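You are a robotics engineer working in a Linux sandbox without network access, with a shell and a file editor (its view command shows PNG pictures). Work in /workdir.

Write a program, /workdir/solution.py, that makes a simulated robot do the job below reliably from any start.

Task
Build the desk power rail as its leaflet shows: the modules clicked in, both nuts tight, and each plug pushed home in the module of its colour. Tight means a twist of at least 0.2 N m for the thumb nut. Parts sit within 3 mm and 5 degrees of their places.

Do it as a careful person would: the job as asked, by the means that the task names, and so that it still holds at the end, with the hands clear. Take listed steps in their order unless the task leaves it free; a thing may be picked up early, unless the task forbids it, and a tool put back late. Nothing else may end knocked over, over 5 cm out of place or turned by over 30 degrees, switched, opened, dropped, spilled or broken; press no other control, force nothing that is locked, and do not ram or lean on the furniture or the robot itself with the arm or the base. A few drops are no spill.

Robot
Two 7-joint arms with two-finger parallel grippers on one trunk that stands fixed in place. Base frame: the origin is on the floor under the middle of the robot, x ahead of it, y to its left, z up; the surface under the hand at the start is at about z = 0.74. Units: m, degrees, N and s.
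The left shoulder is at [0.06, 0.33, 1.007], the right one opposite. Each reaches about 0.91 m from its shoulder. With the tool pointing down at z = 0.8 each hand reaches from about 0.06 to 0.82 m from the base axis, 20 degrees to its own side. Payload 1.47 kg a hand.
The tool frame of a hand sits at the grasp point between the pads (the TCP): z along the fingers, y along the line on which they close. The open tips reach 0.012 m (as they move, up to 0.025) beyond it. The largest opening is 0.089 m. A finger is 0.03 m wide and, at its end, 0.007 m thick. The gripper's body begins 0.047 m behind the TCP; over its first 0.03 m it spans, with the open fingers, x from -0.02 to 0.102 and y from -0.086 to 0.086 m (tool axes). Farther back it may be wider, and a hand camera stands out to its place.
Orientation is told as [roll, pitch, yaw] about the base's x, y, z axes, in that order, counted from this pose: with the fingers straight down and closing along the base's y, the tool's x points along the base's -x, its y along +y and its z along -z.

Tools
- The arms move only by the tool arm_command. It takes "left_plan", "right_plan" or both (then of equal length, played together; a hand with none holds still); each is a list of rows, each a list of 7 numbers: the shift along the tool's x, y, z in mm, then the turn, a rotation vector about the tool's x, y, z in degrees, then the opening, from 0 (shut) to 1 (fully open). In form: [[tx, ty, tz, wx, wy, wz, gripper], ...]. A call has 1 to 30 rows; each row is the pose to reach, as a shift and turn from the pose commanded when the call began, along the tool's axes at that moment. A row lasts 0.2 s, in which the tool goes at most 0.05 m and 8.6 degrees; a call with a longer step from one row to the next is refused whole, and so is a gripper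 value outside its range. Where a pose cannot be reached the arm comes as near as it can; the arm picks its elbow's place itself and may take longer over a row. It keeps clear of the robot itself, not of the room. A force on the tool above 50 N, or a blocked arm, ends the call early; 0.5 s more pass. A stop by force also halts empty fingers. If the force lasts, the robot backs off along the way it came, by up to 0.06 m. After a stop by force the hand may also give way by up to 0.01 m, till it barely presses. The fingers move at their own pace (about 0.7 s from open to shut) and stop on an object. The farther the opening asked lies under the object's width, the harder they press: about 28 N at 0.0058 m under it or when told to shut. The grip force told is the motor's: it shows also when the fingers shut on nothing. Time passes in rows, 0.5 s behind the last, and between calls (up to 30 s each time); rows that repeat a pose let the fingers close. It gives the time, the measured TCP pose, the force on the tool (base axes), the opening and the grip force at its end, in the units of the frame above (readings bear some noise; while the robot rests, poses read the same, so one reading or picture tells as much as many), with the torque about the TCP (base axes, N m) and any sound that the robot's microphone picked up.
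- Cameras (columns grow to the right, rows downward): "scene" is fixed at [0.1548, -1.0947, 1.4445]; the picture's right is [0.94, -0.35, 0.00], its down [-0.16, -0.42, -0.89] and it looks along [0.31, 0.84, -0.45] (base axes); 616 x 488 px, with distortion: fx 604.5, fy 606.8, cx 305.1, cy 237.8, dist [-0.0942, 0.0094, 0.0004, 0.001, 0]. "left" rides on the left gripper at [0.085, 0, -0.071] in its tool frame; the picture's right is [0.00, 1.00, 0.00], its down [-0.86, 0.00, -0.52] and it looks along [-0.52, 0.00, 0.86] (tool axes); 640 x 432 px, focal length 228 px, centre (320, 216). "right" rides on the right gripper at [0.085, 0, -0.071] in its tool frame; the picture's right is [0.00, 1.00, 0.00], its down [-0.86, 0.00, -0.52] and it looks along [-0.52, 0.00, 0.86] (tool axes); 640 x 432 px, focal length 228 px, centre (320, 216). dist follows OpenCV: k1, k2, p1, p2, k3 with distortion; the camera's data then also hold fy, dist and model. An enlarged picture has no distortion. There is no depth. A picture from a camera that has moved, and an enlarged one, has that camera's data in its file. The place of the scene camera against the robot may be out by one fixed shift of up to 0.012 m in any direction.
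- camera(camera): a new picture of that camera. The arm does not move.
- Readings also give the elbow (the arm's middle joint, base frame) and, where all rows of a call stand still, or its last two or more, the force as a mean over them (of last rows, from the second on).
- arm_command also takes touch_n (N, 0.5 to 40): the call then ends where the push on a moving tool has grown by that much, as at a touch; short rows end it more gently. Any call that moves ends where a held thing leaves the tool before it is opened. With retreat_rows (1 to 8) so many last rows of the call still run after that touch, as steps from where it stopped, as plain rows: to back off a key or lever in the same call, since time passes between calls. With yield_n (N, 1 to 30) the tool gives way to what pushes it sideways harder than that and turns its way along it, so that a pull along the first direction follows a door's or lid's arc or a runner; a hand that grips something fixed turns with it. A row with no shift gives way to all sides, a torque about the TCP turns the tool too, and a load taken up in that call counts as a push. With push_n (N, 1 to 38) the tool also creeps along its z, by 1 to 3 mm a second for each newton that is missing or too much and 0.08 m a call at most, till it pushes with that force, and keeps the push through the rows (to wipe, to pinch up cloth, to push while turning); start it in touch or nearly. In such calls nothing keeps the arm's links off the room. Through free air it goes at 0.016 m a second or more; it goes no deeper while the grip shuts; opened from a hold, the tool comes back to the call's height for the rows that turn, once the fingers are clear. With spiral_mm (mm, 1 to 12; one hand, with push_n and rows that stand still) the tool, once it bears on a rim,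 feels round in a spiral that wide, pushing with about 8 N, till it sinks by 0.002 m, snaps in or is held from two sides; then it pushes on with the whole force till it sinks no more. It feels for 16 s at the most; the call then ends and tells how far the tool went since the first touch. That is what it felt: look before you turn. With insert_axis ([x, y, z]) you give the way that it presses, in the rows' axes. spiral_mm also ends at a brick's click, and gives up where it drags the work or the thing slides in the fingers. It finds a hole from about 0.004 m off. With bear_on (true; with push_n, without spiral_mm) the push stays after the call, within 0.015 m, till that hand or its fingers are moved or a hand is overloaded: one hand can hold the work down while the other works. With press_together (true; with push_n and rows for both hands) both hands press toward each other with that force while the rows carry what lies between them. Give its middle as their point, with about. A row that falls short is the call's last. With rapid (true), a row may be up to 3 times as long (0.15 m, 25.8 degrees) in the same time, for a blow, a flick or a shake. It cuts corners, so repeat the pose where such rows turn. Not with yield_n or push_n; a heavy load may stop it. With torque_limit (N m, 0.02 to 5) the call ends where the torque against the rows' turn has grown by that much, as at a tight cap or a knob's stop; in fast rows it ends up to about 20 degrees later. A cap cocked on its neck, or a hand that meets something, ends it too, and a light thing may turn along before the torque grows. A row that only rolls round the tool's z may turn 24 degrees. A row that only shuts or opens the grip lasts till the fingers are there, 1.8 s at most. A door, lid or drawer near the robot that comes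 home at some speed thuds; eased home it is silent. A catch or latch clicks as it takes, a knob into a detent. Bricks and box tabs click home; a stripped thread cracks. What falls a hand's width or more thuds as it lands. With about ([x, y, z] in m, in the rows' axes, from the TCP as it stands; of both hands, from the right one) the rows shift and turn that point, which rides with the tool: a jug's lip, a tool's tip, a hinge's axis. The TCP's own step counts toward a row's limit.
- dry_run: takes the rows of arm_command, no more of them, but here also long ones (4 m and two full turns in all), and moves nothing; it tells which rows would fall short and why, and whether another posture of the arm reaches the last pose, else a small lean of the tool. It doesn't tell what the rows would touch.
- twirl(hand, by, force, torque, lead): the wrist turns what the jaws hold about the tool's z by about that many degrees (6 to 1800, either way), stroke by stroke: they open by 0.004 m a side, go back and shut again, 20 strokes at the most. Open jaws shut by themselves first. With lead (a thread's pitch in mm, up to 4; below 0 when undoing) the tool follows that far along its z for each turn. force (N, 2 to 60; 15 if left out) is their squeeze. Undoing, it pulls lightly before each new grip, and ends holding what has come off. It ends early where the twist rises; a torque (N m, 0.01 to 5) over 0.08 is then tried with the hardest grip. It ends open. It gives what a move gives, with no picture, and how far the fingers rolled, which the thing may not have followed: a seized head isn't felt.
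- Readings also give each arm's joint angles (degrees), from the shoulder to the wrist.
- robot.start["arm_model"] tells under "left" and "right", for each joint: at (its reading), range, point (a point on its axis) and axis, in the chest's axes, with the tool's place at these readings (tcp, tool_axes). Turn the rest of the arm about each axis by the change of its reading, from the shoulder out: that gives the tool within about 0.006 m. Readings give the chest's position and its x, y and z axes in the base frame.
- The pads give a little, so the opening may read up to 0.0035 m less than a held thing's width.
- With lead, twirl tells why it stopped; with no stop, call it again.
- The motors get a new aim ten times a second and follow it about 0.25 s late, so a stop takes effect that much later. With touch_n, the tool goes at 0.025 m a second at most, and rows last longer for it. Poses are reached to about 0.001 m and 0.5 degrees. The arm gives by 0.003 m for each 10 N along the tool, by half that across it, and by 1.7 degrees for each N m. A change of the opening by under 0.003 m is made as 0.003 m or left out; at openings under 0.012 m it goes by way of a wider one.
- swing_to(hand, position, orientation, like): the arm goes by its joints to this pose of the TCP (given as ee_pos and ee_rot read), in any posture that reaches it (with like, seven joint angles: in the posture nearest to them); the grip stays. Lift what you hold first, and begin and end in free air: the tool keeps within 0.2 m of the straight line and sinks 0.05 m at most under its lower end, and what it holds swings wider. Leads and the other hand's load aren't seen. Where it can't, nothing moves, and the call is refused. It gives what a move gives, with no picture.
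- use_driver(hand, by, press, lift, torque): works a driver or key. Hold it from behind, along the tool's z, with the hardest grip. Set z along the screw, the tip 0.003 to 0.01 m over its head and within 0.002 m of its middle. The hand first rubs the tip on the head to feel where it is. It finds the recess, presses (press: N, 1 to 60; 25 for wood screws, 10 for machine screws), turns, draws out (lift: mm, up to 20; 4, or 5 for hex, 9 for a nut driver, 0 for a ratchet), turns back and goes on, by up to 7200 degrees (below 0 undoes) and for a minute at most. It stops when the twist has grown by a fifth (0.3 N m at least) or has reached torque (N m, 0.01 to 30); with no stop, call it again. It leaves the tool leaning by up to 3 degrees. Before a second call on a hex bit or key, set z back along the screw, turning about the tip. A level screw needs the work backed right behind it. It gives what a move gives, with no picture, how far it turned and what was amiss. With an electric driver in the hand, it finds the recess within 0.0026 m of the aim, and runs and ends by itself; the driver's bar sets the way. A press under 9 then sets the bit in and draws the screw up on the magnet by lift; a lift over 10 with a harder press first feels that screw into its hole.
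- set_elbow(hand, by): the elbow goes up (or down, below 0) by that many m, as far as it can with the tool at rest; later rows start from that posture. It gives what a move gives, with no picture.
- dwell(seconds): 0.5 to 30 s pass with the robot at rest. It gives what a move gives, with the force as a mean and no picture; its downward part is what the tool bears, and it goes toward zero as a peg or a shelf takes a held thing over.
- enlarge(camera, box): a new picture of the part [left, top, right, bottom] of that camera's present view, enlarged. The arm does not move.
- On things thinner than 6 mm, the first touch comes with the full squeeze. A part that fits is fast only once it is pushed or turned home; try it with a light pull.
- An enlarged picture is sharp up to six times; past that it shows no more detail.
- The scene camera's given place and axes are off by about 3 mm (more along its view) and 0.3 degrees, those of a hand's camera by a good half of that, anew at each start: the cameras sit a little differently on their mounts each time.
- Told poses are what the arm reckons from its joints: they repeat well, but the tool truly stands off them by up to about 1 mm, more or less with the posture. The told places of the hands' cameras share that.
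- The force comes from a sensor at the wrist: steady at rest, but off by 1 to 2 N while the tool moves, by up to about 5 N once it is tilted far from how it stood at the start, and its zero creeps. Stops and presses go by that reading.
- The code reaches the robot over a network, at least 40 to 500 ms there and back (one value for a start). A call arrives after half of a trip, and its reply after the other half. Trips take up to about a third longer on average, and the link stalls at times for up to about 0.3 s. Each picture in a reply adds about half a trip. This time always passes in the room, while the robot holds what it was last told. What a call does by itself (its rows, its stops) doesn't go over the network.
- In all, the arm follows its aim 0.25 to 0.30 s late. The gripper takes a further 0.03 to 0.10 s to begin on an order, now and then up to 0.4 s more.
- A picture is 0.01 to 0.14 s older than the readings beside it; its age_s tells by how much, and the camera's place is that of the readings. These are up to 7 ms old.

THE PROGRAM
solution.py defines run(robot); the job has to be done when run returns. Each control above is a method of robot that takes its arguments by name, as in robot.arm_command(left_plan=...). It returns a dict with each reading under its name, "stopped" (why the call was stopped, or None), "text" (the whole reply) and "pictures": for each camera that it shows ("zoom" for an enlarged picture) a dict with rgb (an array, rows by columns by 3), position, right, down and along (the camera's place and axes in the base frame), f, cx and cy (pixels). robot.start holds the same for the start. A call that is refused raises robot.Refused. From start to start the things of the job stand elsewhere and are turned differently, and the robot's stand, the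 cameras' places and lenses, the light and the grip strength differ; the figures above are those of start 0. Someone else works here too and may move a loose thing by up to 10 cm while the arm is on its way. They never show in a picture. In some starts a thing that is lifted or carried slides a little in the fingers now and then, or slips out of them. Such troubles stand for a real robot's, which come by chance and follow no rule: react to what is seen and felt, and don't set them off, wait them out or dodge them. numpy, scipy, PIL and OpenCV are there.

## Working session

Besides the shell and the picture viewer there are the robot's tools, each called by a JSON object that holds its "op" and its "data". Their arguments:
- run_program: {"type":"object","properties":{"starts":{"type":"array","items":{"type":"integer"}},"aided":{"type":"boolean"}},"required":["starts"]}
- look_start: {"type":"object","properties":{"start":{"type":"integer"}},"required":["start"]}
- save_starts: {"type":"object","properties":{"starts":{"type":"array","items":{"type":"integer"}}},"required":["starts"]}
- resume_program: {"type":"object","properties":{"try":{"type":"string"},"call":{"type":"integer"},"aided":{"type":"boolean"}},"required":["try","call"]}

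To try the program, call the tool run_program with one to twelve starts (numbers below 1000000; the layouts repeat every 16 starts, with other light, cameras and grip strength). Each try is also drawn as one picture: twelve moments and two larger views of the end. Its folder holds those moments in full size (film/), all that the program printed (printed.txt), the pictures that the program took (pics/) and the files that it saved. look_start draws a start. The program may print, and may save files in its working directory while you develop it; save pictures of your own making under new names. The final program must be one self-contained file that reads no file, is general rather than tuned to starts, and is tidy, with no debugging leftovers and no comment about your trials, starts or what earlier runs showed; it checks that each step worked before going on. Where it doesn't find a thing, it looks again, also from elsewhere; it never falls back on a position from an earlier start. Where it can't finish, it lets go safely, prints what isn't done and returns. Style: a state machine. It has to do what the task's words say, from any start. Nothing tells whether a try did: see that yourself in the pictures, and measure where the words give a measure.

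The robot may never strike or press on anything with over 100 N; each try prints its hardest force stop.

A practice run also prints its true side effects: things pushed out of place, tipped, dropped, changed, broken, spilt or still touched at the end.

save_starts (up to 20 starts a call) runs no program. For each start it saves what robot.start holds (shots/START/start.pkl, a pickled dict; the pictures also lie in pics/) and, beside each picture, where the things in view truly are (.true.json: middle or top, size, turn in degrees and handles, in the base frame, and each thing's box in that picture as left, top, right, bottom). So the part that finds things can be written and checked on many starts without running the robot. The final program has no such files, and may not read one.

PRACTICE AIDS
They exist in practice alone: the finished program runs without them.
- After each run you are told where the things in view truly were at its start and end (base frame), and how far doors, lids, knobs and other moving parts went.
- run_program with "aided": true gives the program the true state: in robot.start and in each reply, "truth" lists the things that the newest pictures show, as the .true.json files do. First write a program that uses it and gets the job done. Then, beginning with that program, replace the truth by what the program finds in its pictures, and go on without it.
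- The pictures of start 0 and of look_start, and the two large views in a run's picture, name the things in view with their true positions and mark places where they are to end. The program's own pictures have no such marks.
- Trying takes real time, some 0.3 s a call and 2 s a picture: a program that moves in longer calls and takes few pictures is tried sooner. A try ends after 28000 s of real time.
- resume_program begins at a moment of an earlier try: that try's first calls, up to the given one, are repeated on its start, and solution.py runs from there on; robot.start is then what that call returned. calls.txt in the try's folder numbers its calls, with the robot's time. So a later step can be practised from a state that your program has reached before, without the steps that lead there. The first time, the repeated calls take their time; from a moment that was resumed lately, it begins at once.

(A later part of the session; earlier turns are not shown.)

```bash
cd /workdir && cat src/j_job.py
```

```text
# ------------------------------------------------------------ the state machine

SETBACKS_PER_PART, MOVES_PER_PART = 10, 14
SQUEEZE, NUT_TORQUE, PUSHES = 8 * MM, 0.3, (8, 15, 22, 28, 33, 38, 38)


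class State(enum.Enum):
    PREPARE = "park the arms and calibrate the hand cameras"
    FIND_RAIL = "find the rail"
    SURVEY = "look over the bench for the loose parts"
    CHOOSE = "take up the leaflet's next step"
    LOCATE = "look closely at the part"
    PLAN = "choose a grasp and where the part goes"
    PICK = "take the part"
    SET_DOWN = "set the part on the table for a better grasp"
    ALIGN = "line the part up over its seat"
    INSERT = "put the part in"
    PRESS = "press the part home with the finger tips"
    TIGHTEN = "screw a nut tight"
    VERIFY = "see that the part sits in its place"
    RECOVER = "free the hand after a setback"
    FINISH = "clear the hands and report"
    DONE = "done"


class Job:
    """Builds the rail; each state is the method of its name and returns the next state."""

    def __init__(self, robot):
        self.link, self.bench = Link(robot), Bench()
        self.arms = [Arm(self.link, side) for side in HANDS]
        self.planner = Planner(self.bench, self.arms)
        self.arm, self.part, self.move = self.arms[0], None, None
        self.bench_changed = False
        self.setbacks = self.moves = self.presses = 0
        self.trouble = None

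    def run(self, state=State.PREPARE):
        while state is not State.DONE:
            try:
                state = getattr(self, state.name.lower())()
            except Setback as setback:
                self.trouble = f"could not {state.value}: {setback}"
                self.setbacks += 1
                self.planner.whim = min(0.3 * (self.setbacks - 1), 1.2)
                state = State.RECOVER if self.setbacks < SETBACKS_PER_PART + 4 else State.FINISH

    # Helpers of the states

    def travel(self, arm, goal, gap=None):
        """Bring an arm's tool to a pose, with the other arm parked, and there have this opening."""
        if arm is not self.arm:
            self.travel(self.arm, self.arm.home)
            self.arm = arm
        if gap is not None:
            arm.opening = min(arm.opening, gap)
        rows = self.planner.route(arm, goal, self.move if self.arm.holding else None)
        if rows is None and not self.arm.holding:
            arm.line(shifted(arm.aim, max(0.95 - arm.aim[2, 3], 0.01) * Z))
            arm.swing(arm.home)
            rows = self.planner.route(arm, goal)
        if rows is None:
            raise Setback("there is no way to the pose")
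        arm.arrive(rows)
        if gap is not None:
            arm.set_opening(gap)

    def jitter(self):
        """A level shift that makes a second look differ from the first."""
        return 0.06 * (self.planner.vary(3) - self.planner.whim / 2) * [1, 1, 0]

    def look_from(self, arm, eye, yaw):
        """Bring an arm's camera to a place, with the hand turned about this way."""
        turns = [hand_down(yaw + extra, 15) for extra in (0, 15, -15, 30, -30)]
        tools = np.array([pose(eye + self.jitter() - R @ arm.mount[:3, 3], R) for R in turns])
        self.travel(arm, tools[np.argmin(self.planner.strain(arm, tools, 0) + 0.4 * np.arange(5))], FULL_GAP)

    def look_at(self, places):
        """Two close pictures of each place."""
        pictures = []
        for place in places:
            arm, tools = self.planner.viewpoints(place)
            for tool in tools:
                self.travel(arm, tool, FULL_GAP)
                pictures.append(arm.close_up(place, 0.16))
        return pictures

    def look_at_part(self, part, T):
        ends = (-0.16, 0.16) if part.kind == "fascia" else (0,)
        return self.look_at([apply(T, part.shape.middle + end * X) for end in ends])

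    def gripping(self):
        return abs(self.arm.gap - self.move.width) < 4 * MM

    def see_load(self, also=None):
        """Measure anew how the part sits in the fingers, in a picture that may also show a place."""
        arm, part = self.arm, self.move.part
        middle = apply(arm.tool @ inverse(self.move.hold), part.shape.middle)
        if part.kind == "fascia":
            picture = arm.picture()
        else:
            picture = arm.close_up(middle if also is None else 0.6 * middle + 0.4 * also, 0.06 + 1.6 * part.shape.radius)
        if not self.gripping():
            raise Dropped("the part slipped from the fingers")
        score, T = held_pose(part, self.move.hold, picture)
        if score > 0.2:
            self.move = self.move._replace(hold=inverse(T) @ picture.tool)
        return score > 0.2, picture

    def let_go(self):
        """Open the fingers a little and draw them off the part."""
        arm = self.arm
        arm.set_opening(self.move.width + (8 if self.move.final else 12) * MM)
        self.arm.holding = False
        arm.line(shifted(arm.aim, HOVER * way_out(arm.aim)))

    def height_over_seat(self):
        return ((self.arm.tool @ inverse(self.move.hold))[2, 3] - self.move.goal[2, 3]) / MM

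    def push_home(self, snaps):
        """Push harder and harder until the count of snaps has passed this one and the push is firm."""
        for force in PUSHES:
            self.arm.push(force)
            self.part.fast = self.part.fast or self.link.snaps > snaps
            if self.part.fast and force > 20:
                break

    def screw_down(self, nut, degrees):
        """Turn a nut that sits on its stud until it is tight; tells whether it is."""
        tips = np.append(nut.pose[:2, 3], self.bench.seat(nut)[2, 3] + 9 * MM)
        arm, tool = self.planner.upright(tips, 37 * MM, range(0, 360, 45), self.arm)
        self.travel(arm, shifted(tool, 25 * MM * Z), 37 * MM)
        if arm.feel(-25 * MM * Z, 6):
            raise Setback("the fingers met something beside the nut")
        for _ in range(6):
            tight = arm.twirl(degrees, lead=1.0, torque=NUT_TORQUE)
            level = pose(tool[:3, 3], align(arm.aim[:3, 2], -Z) @ arm.aim[:3, :3])
            arm.set_opening(37 * MM)
            arm.line(shifted(level, HOVER * Z if tight else 0))
            if tight:
                return True
        raise Setback("the nut does not come tight")

    # The states

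    def prepare(self):
        for arm in self.arms:
            arm.swing(arm.home)
        for arm in self.arms:
            for x, y in ((0.32, 0.10), (0.30, 0.25), (0.34, 0.0)):
                self.travel(arm, pose([x, arm.sign * y, 0.86], hand_down(180, 10)), FULL_GAP)
                if arm.calibrate():
                    break
        return State.FIND_RAIL

    def find_rail(self):
        for x, y in ((0.55, 0), (0.55, -0.15), (0.55, 0.15), (0.48, 0)):
            self.look_from(self.arms[y <= 0], np.array([x, y, 1.15]), 180)
            score, rail = find_rail(self.arm.picture())
            if score > 0.25:
                self.bench.rail = rail
                pictures = self.look_at(apply(rail, [[0.13, 0, 0.01], [-0.13, 0, 0.01]]))
                rail, score = fit(NESTED_RAIL, rail, pictures, WIDE + WIDE[2:] + FINE, (20, 20, 10, 0.05, 0.05, 5))
                self.bench.rail = rail if score > 0.3 else None
                if score > 0.3:
                    return State.SURVEY
        raise Setback("the rail is not to be seen")

    def survey(self):
        bench, pictures = self.bench, []
        for arm in sorted(self.arms, key=lambda arm: arm is not self.arm):
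            views = []
            for out in (0.07, 0.21, 0.35, 0.48):
                eye = np.array([0.59, bench.rail[1, 3] + arm.sign * out, 1.1])
                self.look_from(arm, eye, -90 * arm.sign)
                views.append(arm.picture((320, 135), 1.6))
            if not arm.balance.any():
                arm.balance[:] = bench.white_balance(views)
            pictures += views
        for part in bench.parts:
            if part.placed:
                continue
            if part.kind == "fascia":
                near = bench.rail @ pose([0, 0.1, 0]) if part.pose is None else part.pose
                score, T = bench.find_fascia(pictures, near)
                part.pose = T if score > 0.2 else None
            elif part.pose is not None and not bench.still_there(part, pictures):
                part.forget()
            if part.kind == "plug" and part.pose is None:
                part.pose = bench.in_holder(part, pictures)
        bench.find_missing(pictures)
        self.bench_changed = False
        return State.CHOOSE

    def choose(self):
        waiting = [part for part in self.bench.parts if not part.placed]
        if not waiting:
            return State.FINISH
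        part = waiting[0]
        if part is not self.part:
            self.part, self.planner.whim = part, 0.0
            self.setbacks = self.moves = self.presses = 0
        if part.fast:
            return State.VERIFY
        twins = [twin for twin in waiting if twin.looks == part.looks and twin.pose is not None]
        if not twins:
            self.bench_changed = True
            raise Setback(f"the {part.name} is not to be seen")
        if part.pose is None or not self.moves:
            twin = min(twins, key=lambda twin: (twin.middle - self.bench.rail[:3, 3]) @ self.bench.rail[:3, 0])
            part.pose, twin.pose, part.last_seen, twin.last_seen = twin.pose, part.pose, twin.last_seen, part.last_seen
        return State.LOCATE

    def locate(self):
        bench, part = self.bench, self.part
        pictures, place = self.look_at_part(part, part.pose), part.middle
        if part.kind == "fascia":
            T, score = fit(FASCIA, part.pose, pictures, WIDE + FINE, screens=bench.screens(place, part, span=0.3))
            seen, rail = bench.sight_rail(bench.rail[:3, 3], pictures, [(FASCIA, T)], reach=0.25)
            T = bench.rail @ inverse(rail) @ T if seen > 0.25 else T
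        else:
            T = bench.in_holder(part, pictures) if part.kind == "plug" else None
            score, T = (1.0, T) if T is not None else bench.examine(part, place, pictures)
        if score < 0.27:
            bench.decoys.append((part.looks, place))
            part.forget()
            self.bench_changed = True
            raise Setback(f"the {part.name} is not where it was seen")
        labelled = right_way_round(part, T, pictures) if part.label else None
        part.pose = tidy(part, T) if labelled is None else labelled
        part.sure_of_way = labelled is not None or not part.label
        for other in self.neighbours(part):
            score, T = bench.examine(other, other.middle, pictures, reach=8 * MM, good=0.4)
            if score > 0.4:
                other.pose = tidy(other, T)
        in_seat = part.sure_of_way and any(np.less(apart(part.pose, seat), (5 * MM, 8)).all() for seat in self.planner.seats(part))
        return State.VERIFY if in_seat else State.PLAN

    def neighbours(self, part):
        """The loose parts that lie close enough to get in the fingers' way, the nearest first."""
        loose = [other for other in self.bench.parts if other is not part and other.pose is not None
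                 and not other.placed and other.kind not in ("plug", "fascia")]
        ranked = sorted(((np.linalg.norm(other.middle - part.middle), other) for other in loose), key=first)
        return [other for distance, other in ranked if distance < 75 * MM]

    def plan(self):
        self.moves += 1
        if self.moves > MOVES_PER_PART:
            self.trouble = f"the {self.part.name} could not be brought to its place"
            return State.FINISH
        self.move = self.planner.next_move(self.part, self.part.sure_of_way)
        for other in self.neighbours(self.part):
            self.move = self.move or self.planner.next_move(other, False)
        if self.move is None:
            raise Setback(f"there is no room to grasp the {self.part.name}")
        return State.PICK

    def pick(self):
        part, arm, hold, width, opening = self.move[:5]
        grasp = part.pose @ hold
        self.travel(arm, shifted(grasp, HOVER * way_out(grasp)), opening)
        picture = arm.picture() if part.kind == "fascia" else arm.close_up(part.middle, 0.11)
        screens = self.bench.screens(part.middle, part, span=part.shape.radius + 0.06)
        leeway = (0.01 if part.kind == "fascia" else 2, 2, 0.7, 0.7, 0.7, 2)
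        axes = part.pose[:3, :3] if part.kind == "fascia" else np.eye(3)
        T, score = fit(part.shape, part.pose, [picture], NEAR, leeway, screens, axes)
        if score < 0.2 or apart(T, part.pose)[0] > 4 * MM:
            raise Setback(f"the {part.name} has moved")
        part.pose, grasp = T, T @ hold
        arm.line(shifted(grasp, 25 * MM * way_out(grasp)))
        if arm.feel(grasp[:3, 3] - arm.aim[:3, 3], 5) and apart(arm.tool, grasp)[0] > 2.5 * MM:
            self.bench_changed = self.setbacks > 0
            raise Setback("the fingers met something")
        self.move = self.move._replace(hold=pose((inverse(T) @ arm.tool)[:3, 3], hold[:3, :3]))
        arm.set_opening(width - SQUEEZE)
        if not self.gripping():
            arm.set_opening(max(opening, arm.gap + 6 * MM))
            raise Setback(f"the fingers missed the {part.name}")
        self.arm.holding = True
        self.move = self.move._replace(hold=centred(part.shape, self.move.hold, hold))
        arm.play(arm.path(shifted(arm.aim, 22 * MM * Z), step=8 * MM))
        return State.ALIGN if self.move.final else State.SET_DOWN

    def set_down(self):
        arm, part = self.arm, self.move.part
        self.travel(arm, shifted(self.move.goal @ self.move.hold, 25 * MM * Z))
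        self.see_load()
        drop = part.shape.lowest(arm.tool @ inverse(self.move.hold)) - part.shape.lowest(self.move.goal)
        arm.feel(-(drop + 6 * MM) * Z, 3)
        if not self.gripping():
            raise Dropped("the part slipped from the fingers")
        part.pose = lying_flat(part.shape, arm.tool @ inverse(self.move.hold), [part.shape.lowest(self.move.goal)])
        self.let_go()
        return State.SURVEY if self.bench_changed else State.CHOOSE

    def align(self):
        arm, part, bench = self.arm, self.part, self.bench
        fitting, goal = FITTINGS[part.kind], self.move.goal
        self.travel(arm, shifted(goal @ self.move.hold, (fitting.entry + 16) * MM * Z))
        for height in (fitting.entry + 4, fitting.entry):
            seen, picture = self.see_load(goal[:3, 3])
            load = picture.tool @ inverse(self.move.hold)
            score, rail = bench.sight_rail(goal[:3, 3], [picture], [(part.shape, load)], 0.01 if part.kind == "fascia" else 2.0)
            if not seen or score < 0.15:
                raise Setback("the part or its seat is not to be made out")
            seat = rail @ inverse(bench.rail) @ goal
            if part.kind == "nut":
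                seat = pose(seat[:3, 3], align(load[:3, 2], Z) @ load[:3, :3])
            tool = seat @ self.move.hold
            if bench.room(part).clearance(hand_boxes(self.move.width), [bench.rail @ inverse(rail) @ tool])[0] < -0.5 * MM:
                raise Setback("the part has shifted too far in the fingers")
            arm.line(shifted(tool, height * MM * Z))
        self.move = self.move._replace(goal=seat)
        return State.INSERT

    def insert(self):
        arm, part, fitting = self.arm, self.part, FITTINGS[self.part.kind]
        snaps, hold = self.link.snaps, self.move.hold
        for spiral in (2.5, 2.5, 5, None):
            arm.feel(-(self.height_over_seat() + 1.5) * MM * Z, 5)
            if self.height_over_seat() > fitting.rest:
                arm.push(7)
            if self.height_over_seat() < fitting.rest:
                break
            arm.unload()
            if spiral is None:
                raise Setback(f"the {part.name} does not go in")
            arm.push(10, spiral_mm=spiral)
            upright = pose((arm.tool @ inverse(hold))[:3, 3], self.move.goal[:3, :3])
            arm.play(arm.path(upright @ hold))
        if part.kind in ("module", "plug"):
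            self.push_home(snaps)
        arm.unload()
        part.pose = arm.tool @ inverse(hold)
        self.let_go()
        return State.TIGHTEN if part.kind == "nut" else State.VERIFY

    def press(self):
        part = self.part
        self.presses += 1
        wide = part.kind == "module" and part.shape.bounds[1, 0] > 20 * MM
        top = apply(part.pose, [0, 0, part.shape.boxes[:2 if part.kind == "module" else 1, 1, 2].max()])
        arm, tool = self.planner.upright(top, 28 * MM * wide, (90, -90), self.arm)
        self.travel(arm, shifted(tool, 15 * MM * Z), 28 * MM * wide)
        snaps = self.link.snaps
        if arm.feel(-19 * MM * Z):
            self.push_home(snaps)
            arm.unload()
        arm.line(shifted(arm.aim, HOVER * Z))
        return State.VERIFY

    def tighten(self):
        self.presses += 1
        self.part.fast = self.screw_down(self.part, 1800)
        for nut in self.bench.parts:
            if nut.kind == "nut" and nut.placed:
                self.screw_down(nut, 180)
        return State.VERIFY

    def verify(self):
        bench, part = self.bench, self.part
        seat = bench.seat(part)
        pictures = self.look_at_part(part, seat)
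        offset = bench.offset_from_seat(part, pictures)
        inside = offset is not None and np.linalg.norm(offset[:2, 3]) < 2.8 * MM and angle(offset[:3, 2], Z) < 8
        height = offset[2, 3] / MM if inside else np.inf
        rest = FITTINGS[part.kind].rest
        if part.kind in ("block", "fascia"):
            part.placed = height < rest
        else:
            part.placed = part.fast and (height < 1.5 or not inside or self.presses > 1) or height < 1.0 and self.presses > 1
        if part.placed:
            part.pose = pose(part.pose[:3, 3], seat[:3, :3]) if part.kind == "nut" else seat
            return State.SURVEY if self.bench_changed else State.CHOOSE
        if inside:
            part.pose = seat @ offset
            if part.kind not in ("block", "fascia") and (part.fast or height < rest + 2 and self.presses < 3):
                return State.TIGHTEN if part.kind == "nut" else State.PRESS
            self.presses = 0
            return State.PLAN
        self.presses, part.pose = 0, seat
        if part.kind != "fascia":
            part.forget()
        return State.SURVEY

    def recover(self):
        arm = self.arm
        arm.aim = pose(arm.tool[:3, 3], arm.aim[:3, :3]) if apart(arm.tool, arm.aim)[1] < 2 else arm.tool
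        if self.arm.holding and self.gripping():
            arm.line(shifted(arm.aim, 30 * MM * Z))
            self.see_load()
            move = self.planner.put_away(self.move) if self.setbacks < SETBACKS_PER_PART + 2 else None
            if move is None:
                return State.FINISH
            self.move = move
            return State.SET_DOWN
        dropped, self.arm.holding = self.arm.holding, False
        if dropped:
            part = self.move.part
            part.pose, self.bench_changed = arm.tool @ inverse(self.move.hold), True
            dropped = self.move.final and np.linalg.norm((part.pose - self.move.goal)[:2, 3]) < 10 * MM
            if part.kind != "fascia":
                part.forget()
        if arm.aim[2, 3] < 0.95:
            arm.line(shifted(arm.aim, HOVER * way_out(arm.aim)))
        if self.setbacks >= SETBACKS_PER_PART:
            return State.FINISH
        if self.bench.rail is None:
            return State.PREPARE
        if dropped:
            self.part.pose = self.move.goal
            return State.VERIFY
        return State.SURVEY if self.bench_changed or self.part is None else State.CHOOSE

    def finish(self):
        try:
            if self.arm.holding:
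                self.arm.feel(-0.2 * Z)
                self.let_go()
            self.travel(self.arm, self.arm.home)
        except Setback as setback:
            print(f"The hand could not be parked: {setback}")
        missing = [part.name for part in self.bench.parts if not part.placed]
        print(f"Not done ({self.trouble}): {', '.join(missing)}." if missing else "The power rail is built.")
        return State.DONE


def centred(shape, hold, planned):
    """A hold after the closing fingers have brought the part to their middle."""
    closing = planned[:3, 1]
    return shifted(hold, closing * (closing @ (planned - hold)[:3, 3]))


def run(robot):
    Job(robot).run()
```

```bash
cd /workdir && cat src/i_plan.py
```

```text
# ------------------------------------------------------ planning grasps and moves

PAD_WIDTH, HOVER = 32.6 * MM, 45 * MM
LEAN_RANGE, DROP_ANGLE = (-35, 64), 15

# For each kind of part: the axes along which the fingers may close as it goes in, how far the hand
# may lean then, the height (mm) above its seat at which it is lined up, and the height at which it
# rests once it has found its way in.
Fitting = collections.namedtuple("Fitting", "axes lean entry rest")
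FITTINGS = {"module": Fitting("y", 16, 32, 4.5), "block": Fitting("xy", 21, 42, 1.8), "fascia": Fitting("y", 11, 29, 2.2),
            "nut": Fitting("xy", 26, 17, 8.5), "plug": Fitting("xy", 61, 21, 6.5)}

# `hold` is the tool's pose in the part's frame, `goal` the pose that the part is to be given.
Move = collections.namedtuple("Move", "part arm hold width opening goal final")


def hand_boxes(gap, opening=None):
    return np.concatenate([finger_boxes(gap, opening), HAND_BOXES])


def tilts(poses):
    return np.degrees(np.arccos(np.clip(-poses[..., 2, 2], -1, 1)))


def way_out(tool):
    """The direction nearest to straight up in which the fingers slide off a part."""
    return unit(Z - tool[2, 1] * tool[:3, 1])


def raised(poses, height):
    return np.array([shifted(T, height * way_out(T)) for T in poses])


@functools.cache
def holds(shape):
    """For each line along which the fingers can close: its name, the width, tool poses and their costs."""
    if shape is NUT:
        lines = [("x", turn(Z, yaw), 25.2 * MM, box(0, 1, (5, 15))) for yaw in range(0, 180, 30)]
    elif shape is FASCIA:
        lines = [("y", turn(Z, 90), 52 * MM, box(0, 50, (0, 11)))]
    else:
        size = shape.bounds[1] - shape.bounds[0]
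        lines = []
        for axis, name in enumerate("xy" if shape.rounding or shape is SWITCH else "xyz"):
            wide = np.array([b for b in shape.boxes if axis == 2 or b[1, axis] - b[0, axis] > size[axis] - 1.5 * MM])
            face = np.array([wide[:, 0].min(axis=0), wide[:, 1].max(axis=0)])
            lines.append((name, np.roll(np.eye(3), -axis, axis=1), size[axis], np.roll(face, -axis, axis=1)))
    groups = []
    for name, axes, width, face in lines:
        centre, size = axes @ face.mean(axis=0), face[1] - face[0]
        points = np.array(list(itertools.product([0], *[np.linspace(-0.47, 0.47, 14)] * 2))) * size @ axes.T
        shifts = np.array(list(itertools.product(np.arange(-10.5, 11, 1.75), [0], np.arange(-14, 12, 1.5)))) * MM
        poses, costs = [], []
        for side, spin in itertools.product((1, -1), range(0, 360, 5)):
            closing, approach = side * axes[:, 0], turn(axes[:, 0], spin) @ -axes[:, 2]
            R = np.column_stack([np.cross(closing, approach), closing, approach])
            local = points @ R - shifts[:, None]
            cover = ((np.abs(local[..., 0]) < PAD_WIDTH / 2) & (local[..., 2] < 0)).mean(axis=1)
            keep = cover > (0.32 if shape is NUT else 0.2)
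            poses += [pose(centre + R @ (shift - tip_depth(width) * Z), R) for shift in shifts[keep]]
            costs += list(1.5 * np.maximum(0.7 - cover[keep], 0) + np.abs(shifts[keep] / MM) @ [0.02, 0, 0.004])
        groups.append((name, width, np.array(poses), np.array(costs)))
    return groups


def best_of_each_turn(poses, costs):
    """Indices of the cheapest pose for each rotation, the cheapest first."""
    order = np.argsort(costs)
    keys = np.round(poses[order, :3, :3].reshape(len(order), 9), 3) + 0.0
    return order[np.sort(np.unique(keys, axis=0, return_index=True)[1])]


def tightness(gaps):
    """The cost of passing close to things; infinite where the hand would touch."""
    return np.where(gaps > 1.2 * MM, 0.8 * (1 - np.minimum(gaps / (4.5 * MM), 1)), np.inf)


class Planner:
    """Chooses grasps, resting places, viewpoints and routes that are clear and in reach."""

    def __init__(self, bench, arms):
        self.bench, self.arms = bench, arms
        self.chance, self.whim = np.random.default_rng(0), 0.0

    def vary(self, count):
        """Noise on costs, so that a retry is not the same try again."""
        return self.whim * self.chance.random(count)

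    @staticmethod
    def strain(arm, poses, height=HOVER):
        """The cost of an arm's posture at these poses and above them; infinite out of reach."""
        slack = arm.chain.solve(np.concatenate([poses, raised(poses, height)]))[1].reshape(2, -1).min(axis=0)
        return np.where(slack > 5, np.maximum(30 - slack, 0) / 30, np.inf)

    def grasps(self, part, margin):
        """The clear grasps of a part where it lies, in groups as `holds` gives them."""
        room = self.bench.room(part)
        for name, width, poses, costs in holds(part.shape):
            tools = part.pose @ poses
            tips = tools[:, 2, 3] + tip_depth(width) * tools[:, 2, 2] - np.abs(tools[:, 2, 0]) * (PAD_WIDTH / 2 - 2 * MM)
            keep = (tilts(tools) < 62) & (np.abs(tools[:, 2, 1]) < 0.62) & (tips > part.shape.lowest(part.pose))
            if keep.any():
                tools = tools[keep]
                cost = costs[keep] + tightness(room.clearance(hand_boxes(width, width + margin), tools, 5 * MM))
                cost += 0.012 * tilts(tools) + np.abs(tools[:, 2, 1]) + self.vary(len(cost))
                if np.isfinite(cost).any():
                    yield name, width, poses[keep][np.isfinite(cost)], cost[np.isfinite(cost)]

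    def seats(self, part):
        """The poses in which a part counts as being in its place."""
        step = 30 if part.kind == "nut" else 360 if part.label or part.kind == "plug" else 180
        return [self.bench.seat(part) @ pose(R=turn(Z, yaw)) for yaw in range(0, 360, step)]

    def direct(self, part, grasps, margin):
        """The best move that takes a part straight to its seat, or None."""
        fitting, room, options = FITTINGS[part.kind], self.bench.room(part), []
        for (name, width, poses, costs), seat in itertools.product(grasps, self.seats(part)):
            keep = tilts(seat @ poses) < fitting.lean
            if name in fitting.axes and keep.any():
                tools = seat @ poses[keep]
                cost = costs[keep] + tightness(room.clearance(hand_boxes(width, width + 8 * MM), tools, 5 * MM))
                cost += 0.05 * tilts(tools) - 0.15 * tools[:, :3, 0] @ seat[:3, 0] * (part.kind == "module")
                options += [(cost[i], poses[keep][i], width, seat) for i in best_of_each_turn(tools, cost) if np.isfinite(cost[i])]
        options = sorted(options, key=first)[:150]
        if not options:
            return None
        costs, poses, widths, seats = map(np.array, zip(*options))
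        totals = np.array([costs + self.strain(arm, part.pose @ poses) + 1.5 * self.strain(arm, seats @ poses)
                           + 0.3 * (arm.sign * part.pose[1, 3] < 0) for arm in self.arms])
        a, i = np.unravel_index(totals.argmin(), totals.shape)
        if np.isfinite(totals[a, i]):
            return Move(part, self.arms[a], poses[i], widths[i], widths[i] + margin, seats[i], True)

    @staticmethod
    def set_downs(part, width, poses):
        """For each face that these grasps can bring down: the hand's leans and their costs."""
        closing = poses[0, :3, 1]
        across = Z if abs(closing[2]) < 0.5 else X
        hand = np.vstack([corners(b) for b in hand_boxes(width)])
        for up in (turn(closing, spin) @ across for spin in (0, 90, 180, 270)):
            rise = abs(up[2]) if part.kind == "block" else up[2]
            if part.kind == "plug" and abs(rise) > 0.5 or part.kind == "fascia" and rise < 0.5:
                continue
            wanted = np.degrees(np.arctan2(poses[:, :3, 0] @ up, -poses[:, :3, 2] @ up))
            for slant in (0, 0.5 * DROP_ANGLE, DROP_ANGLE):
                leans = wanted - slant * np.sign(wanted)
                tool_up = np.column_stack([np.sin(np.radians(leans)), 0 * leans, -np.cos(np.radians(leans))])
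                part_up = np.einsum("njk,nk->nj", poses[:, :3, :3], tool_up)
                gaps = (tool_up @ hand.T).min(axis=1) + (poses[:, :3, 3] * part_up).sum(axis=1) \
                    - (part_up @ part.shape.hull.T).min(axis=1)
                costs = 10 * (1 - rise) + 0.5 * abs(up[1]) + 0.012 * np.abs(leans) + 0.025 * slant + tightness(gaps)
                yield leans, np.where((leans > LEAN_RANGE[0]) & (leans < LEAN_RANGE[1]), costs, np.inf)

    def resting_place(self, part, arm, hold, width, lean, start):
        """A free pose on the table for the part in this hold, where an arm that reaches its seat can take it."""
        bench, seat = self.bench, self.bench.seat(part)
        room, level = bench.room(part), bench.rail[2, 3] + TABLE * MM
        spots = apply(bench.rail, np.array(list(itertools.product(range(-300, 301, 50), (-145, -205), [TABLE]))) * MM)
        others = Room(bench.known(part) + [(BOARD, bench.rail)])
        spots = spots[others.distances(spots).min(axis=1) > 55 * MM + (part.shape.radius if part.kind == "fascia" else 0) / 8]
        above = np.array([pose(p + 0.03 * Z, hand_down(180)) for p in (seat[:3, 3] + 0.03 * Z, *spots)])
        strains = np.array([self.strain(other, above) for other in self.arms])
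        onward = (strains[:, :1] + strains[:, 1:]).min(axis=0) + 2 * np.linalg.norm(spots - seat[:3, 3], axis=1)
        goals = np.array([part.shape.resting(hand_down(yaw, lean) @ hold[:3, :3].T, spot, level)
                          for spot in spots for yaw in range(0, 360, 30)]).reshape(-1, 4, 4)
        tools = goals @ hold
        costs = np.repeat(onward, 12) + 2 * np.linalg.norm(tools[:, :3, 3] - start[:3, 3], axis=1) + self.vary(len(tools))
        costs += 0.1 * (1 - tools[:, :3, 1] @ start[:3, 1]) + np.where(others.clearance(part.shape.solids, goals) > 12 * MM, 0, np.inf)
        costs += 3 * tightness(others.clearance(hand_boxes(width, width + 12 * MM), tools) / 3)
        costs += np.where(room.clearance(HAND_BOXES, tools) > 4 * MM, 0, np.inf)
        keep = np.isfinite(costs)
        if keep.any():
            costs = costs[keep] + 1.5 * self.strain(arm, tools[keep])
            if np.isfinite(costs.min()):
                return goals[keep][costs.argmin()]

    def transfer(self, part, grasps, margin):
        """The best move that sets a part down on the table, as nearly upright as can be, or None."""
        options = []
        for _, width, poses, costs in grasps:
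            for leans, extra in self.set_downs(part, width, poses):
                options += [(costs[i] + extra[i], poses[i], width, leans[i])
                            for i in best_of_each_turn(poses, costs + extra) if np.isfinite(extra[i])]
        if not options:
            return None
        costs, poses, widths, leans = map(np.array, zip(*sorted(options, key=first)[:600]))
        totals = np.array([costs + self.strain(arm, part.pose @ poses) + 0.3 * (arm.sign * part.pose[1, 3] < 0) for arm in self.arms])
        for a, i in list(zip(*np.unravel_index(np.argsort(totals, axis=None), totals.shape)))[:8]:
            if np.isfinite(totals[a, i]):
                goal = self.resting_place(part, self.arms[a], poses[i], widths[i], leans[i], part.pose @ poses[i])
                if goal is not None:
                    return Move(part, self.arms[a], poses[i], widths[i], widths[i] + margin, goal, False)

    def next_move(self, part, may_seat=True):
        """A move that brings the part to its seat or nearer to being seated, or None."""
        for margin in (14 * MM, 7 * MM):
            grasps = list(self.grasps(part, margin))
            move = may_seat and self.direct(part, grasps, margin) or self.transfer(part, grasps, margin)
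            if move:
                return move

    def put_away(self, move):
        """A place on the table for a part that is already in the hand, or None."""
        part, start = move.part, move.arm.tool
        ways = [(costs[0], leans[0]) for leans, costs in self.set_downs(part, move.width, move.hold[None])]
        for cost, lean in sorted(ways)[:3]:
            goal = self.resting_place(part, move.arm, move.hold, move.width, lean if np.isfinite(cost) else 0, start)
            if goal is not None:
                return move._replace(goal=goal, final=False)

    def viewpoints(self, place, height=0.2, baseline=0.16):
        """An arm and two poses of its tool from which the camera sees the place."""
        options = []
        jitter = 0.08 * (self.vary(3) - self.whim / 2)
        for yaw, lean, back in itertools.product((180, 135, -135, 90, -90), (15, 30, 45), (0, 0.05, 0.1, 0.15)):
            R = hand_down(yaw, lean)
            eyes = place + jitter + np.array([[-back, side * baseline / 2, height] for side in (-1, 1)])
            local = (place - eyes) @ R @ NOMINAL_MOUNT[:3, :3]
            if (np.abs(local[:, :2] / local[:, 2:] - [0, -0.3]) < [0.8, 0.36]).all():
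                options.append((abs(yaw % 360 - 180) / 90 + lean / 45 + 8 * back, [pose(eye - R @ NOMINAL_MOUNT[:3, 3], R) for eye in eyes]))
        costs, pairs = map(np.array, zip(*options))
        tools = pairs.reshape(-1, 4, 4)
        blocked = np.where(self.bench.room().clearance(hand_boxes(FULL_GAP), tools) > 14 * MM, 0, np.inf)
        totals = np.array([costs + (self.strain(arm, tools, 0) + blocked).reshape(-1, 2).sum(axis=1)
                           + 0.3 * (arm.sign * place[1] < 0) for arm in self.arms])
        a, i = np.unravel_index(totals.argmin(), totals.shape)
        if not np.isfinite(totals[a, i]):
            raise Setback("no view of the place is in reach")
        return self.arms[a], sorted(pairs[i], key=lambda T: apart(T, self.arms[a].aim)[0])

    def upright(self, tips, gap, yaws, present):
        """An arm, the present one if it can, and a pose of its tool with the finger tips straight down at a place."""
        tools = np.array([pose(tips + tip_depth(gap) * Z, hand_down(heading(self.bench.rail) + yaw)) for yaw in yaws])
        costs = tightness(self.bench.room().clearance(hand_boxes(gap), raised(tools, 3 * MM), 5 * MM))
        costs += [apart(T, present.aim)[1] / 500 for T in tools]
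        totals = np.array([costs + self.strain(arm, tools) + 0.5 * (arm is not present) for arm in self.arms])
        a, i = np.unravel_index(totals.argmin(), totals.shape)
        if not np.isfinite(totals[a, i]):
            raise Setback("there is no room for the fingers")
        return self.arms[a], tools[i]

    def route(self, arm, goal, load=None):
        """Rows that go up, across and down to the goal, no higher than it takes to be clear."""
        room = self.bench.room(*([load.part] if load else [])) if self.bench.rail is not None else None
        start, step, best = arm.aim, 25 * MM if load else ROW_SHIFT, (-np.inf, None)
        for lift in np.array([0, 12, 25, 40, 60, 85, 120, 160]) * MM:
            top = min(start[2, 3], goal[2, 3]) + lift
            up, over = (shifted(T, max(top - T[2, 3], 0) * Z) for T in (start, goal))
            for wind in (0, -1, 1):
                across = np.array([up, *arm.path(over, up, 15 * MM, wind)])
                if room and (room.clearance(hand_boxes(*sorted([arm.gap, arm.opening])), across).min() < 12 * MM or
                             load and room.clearance(load.part.shape.solids, across @ inverse(load.hold)).min() < 12 * MM):
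                    continue
                rows = [T for a, b, w in ((start, up, 0), (up, over, wind), (over, goal, 0))
                        if w or apart(a, b)[0] > 0.5 * MM or apart(a, b)[1] > 0.3 for T in arm.path(b, a, step, w)] or [goal]
                slack = arm.follows(rows)
                best = max(best, (slack, rows), key=first)
                if slack > 4:
                    return rows
        if best[0] > -20:
            return best[1]
```

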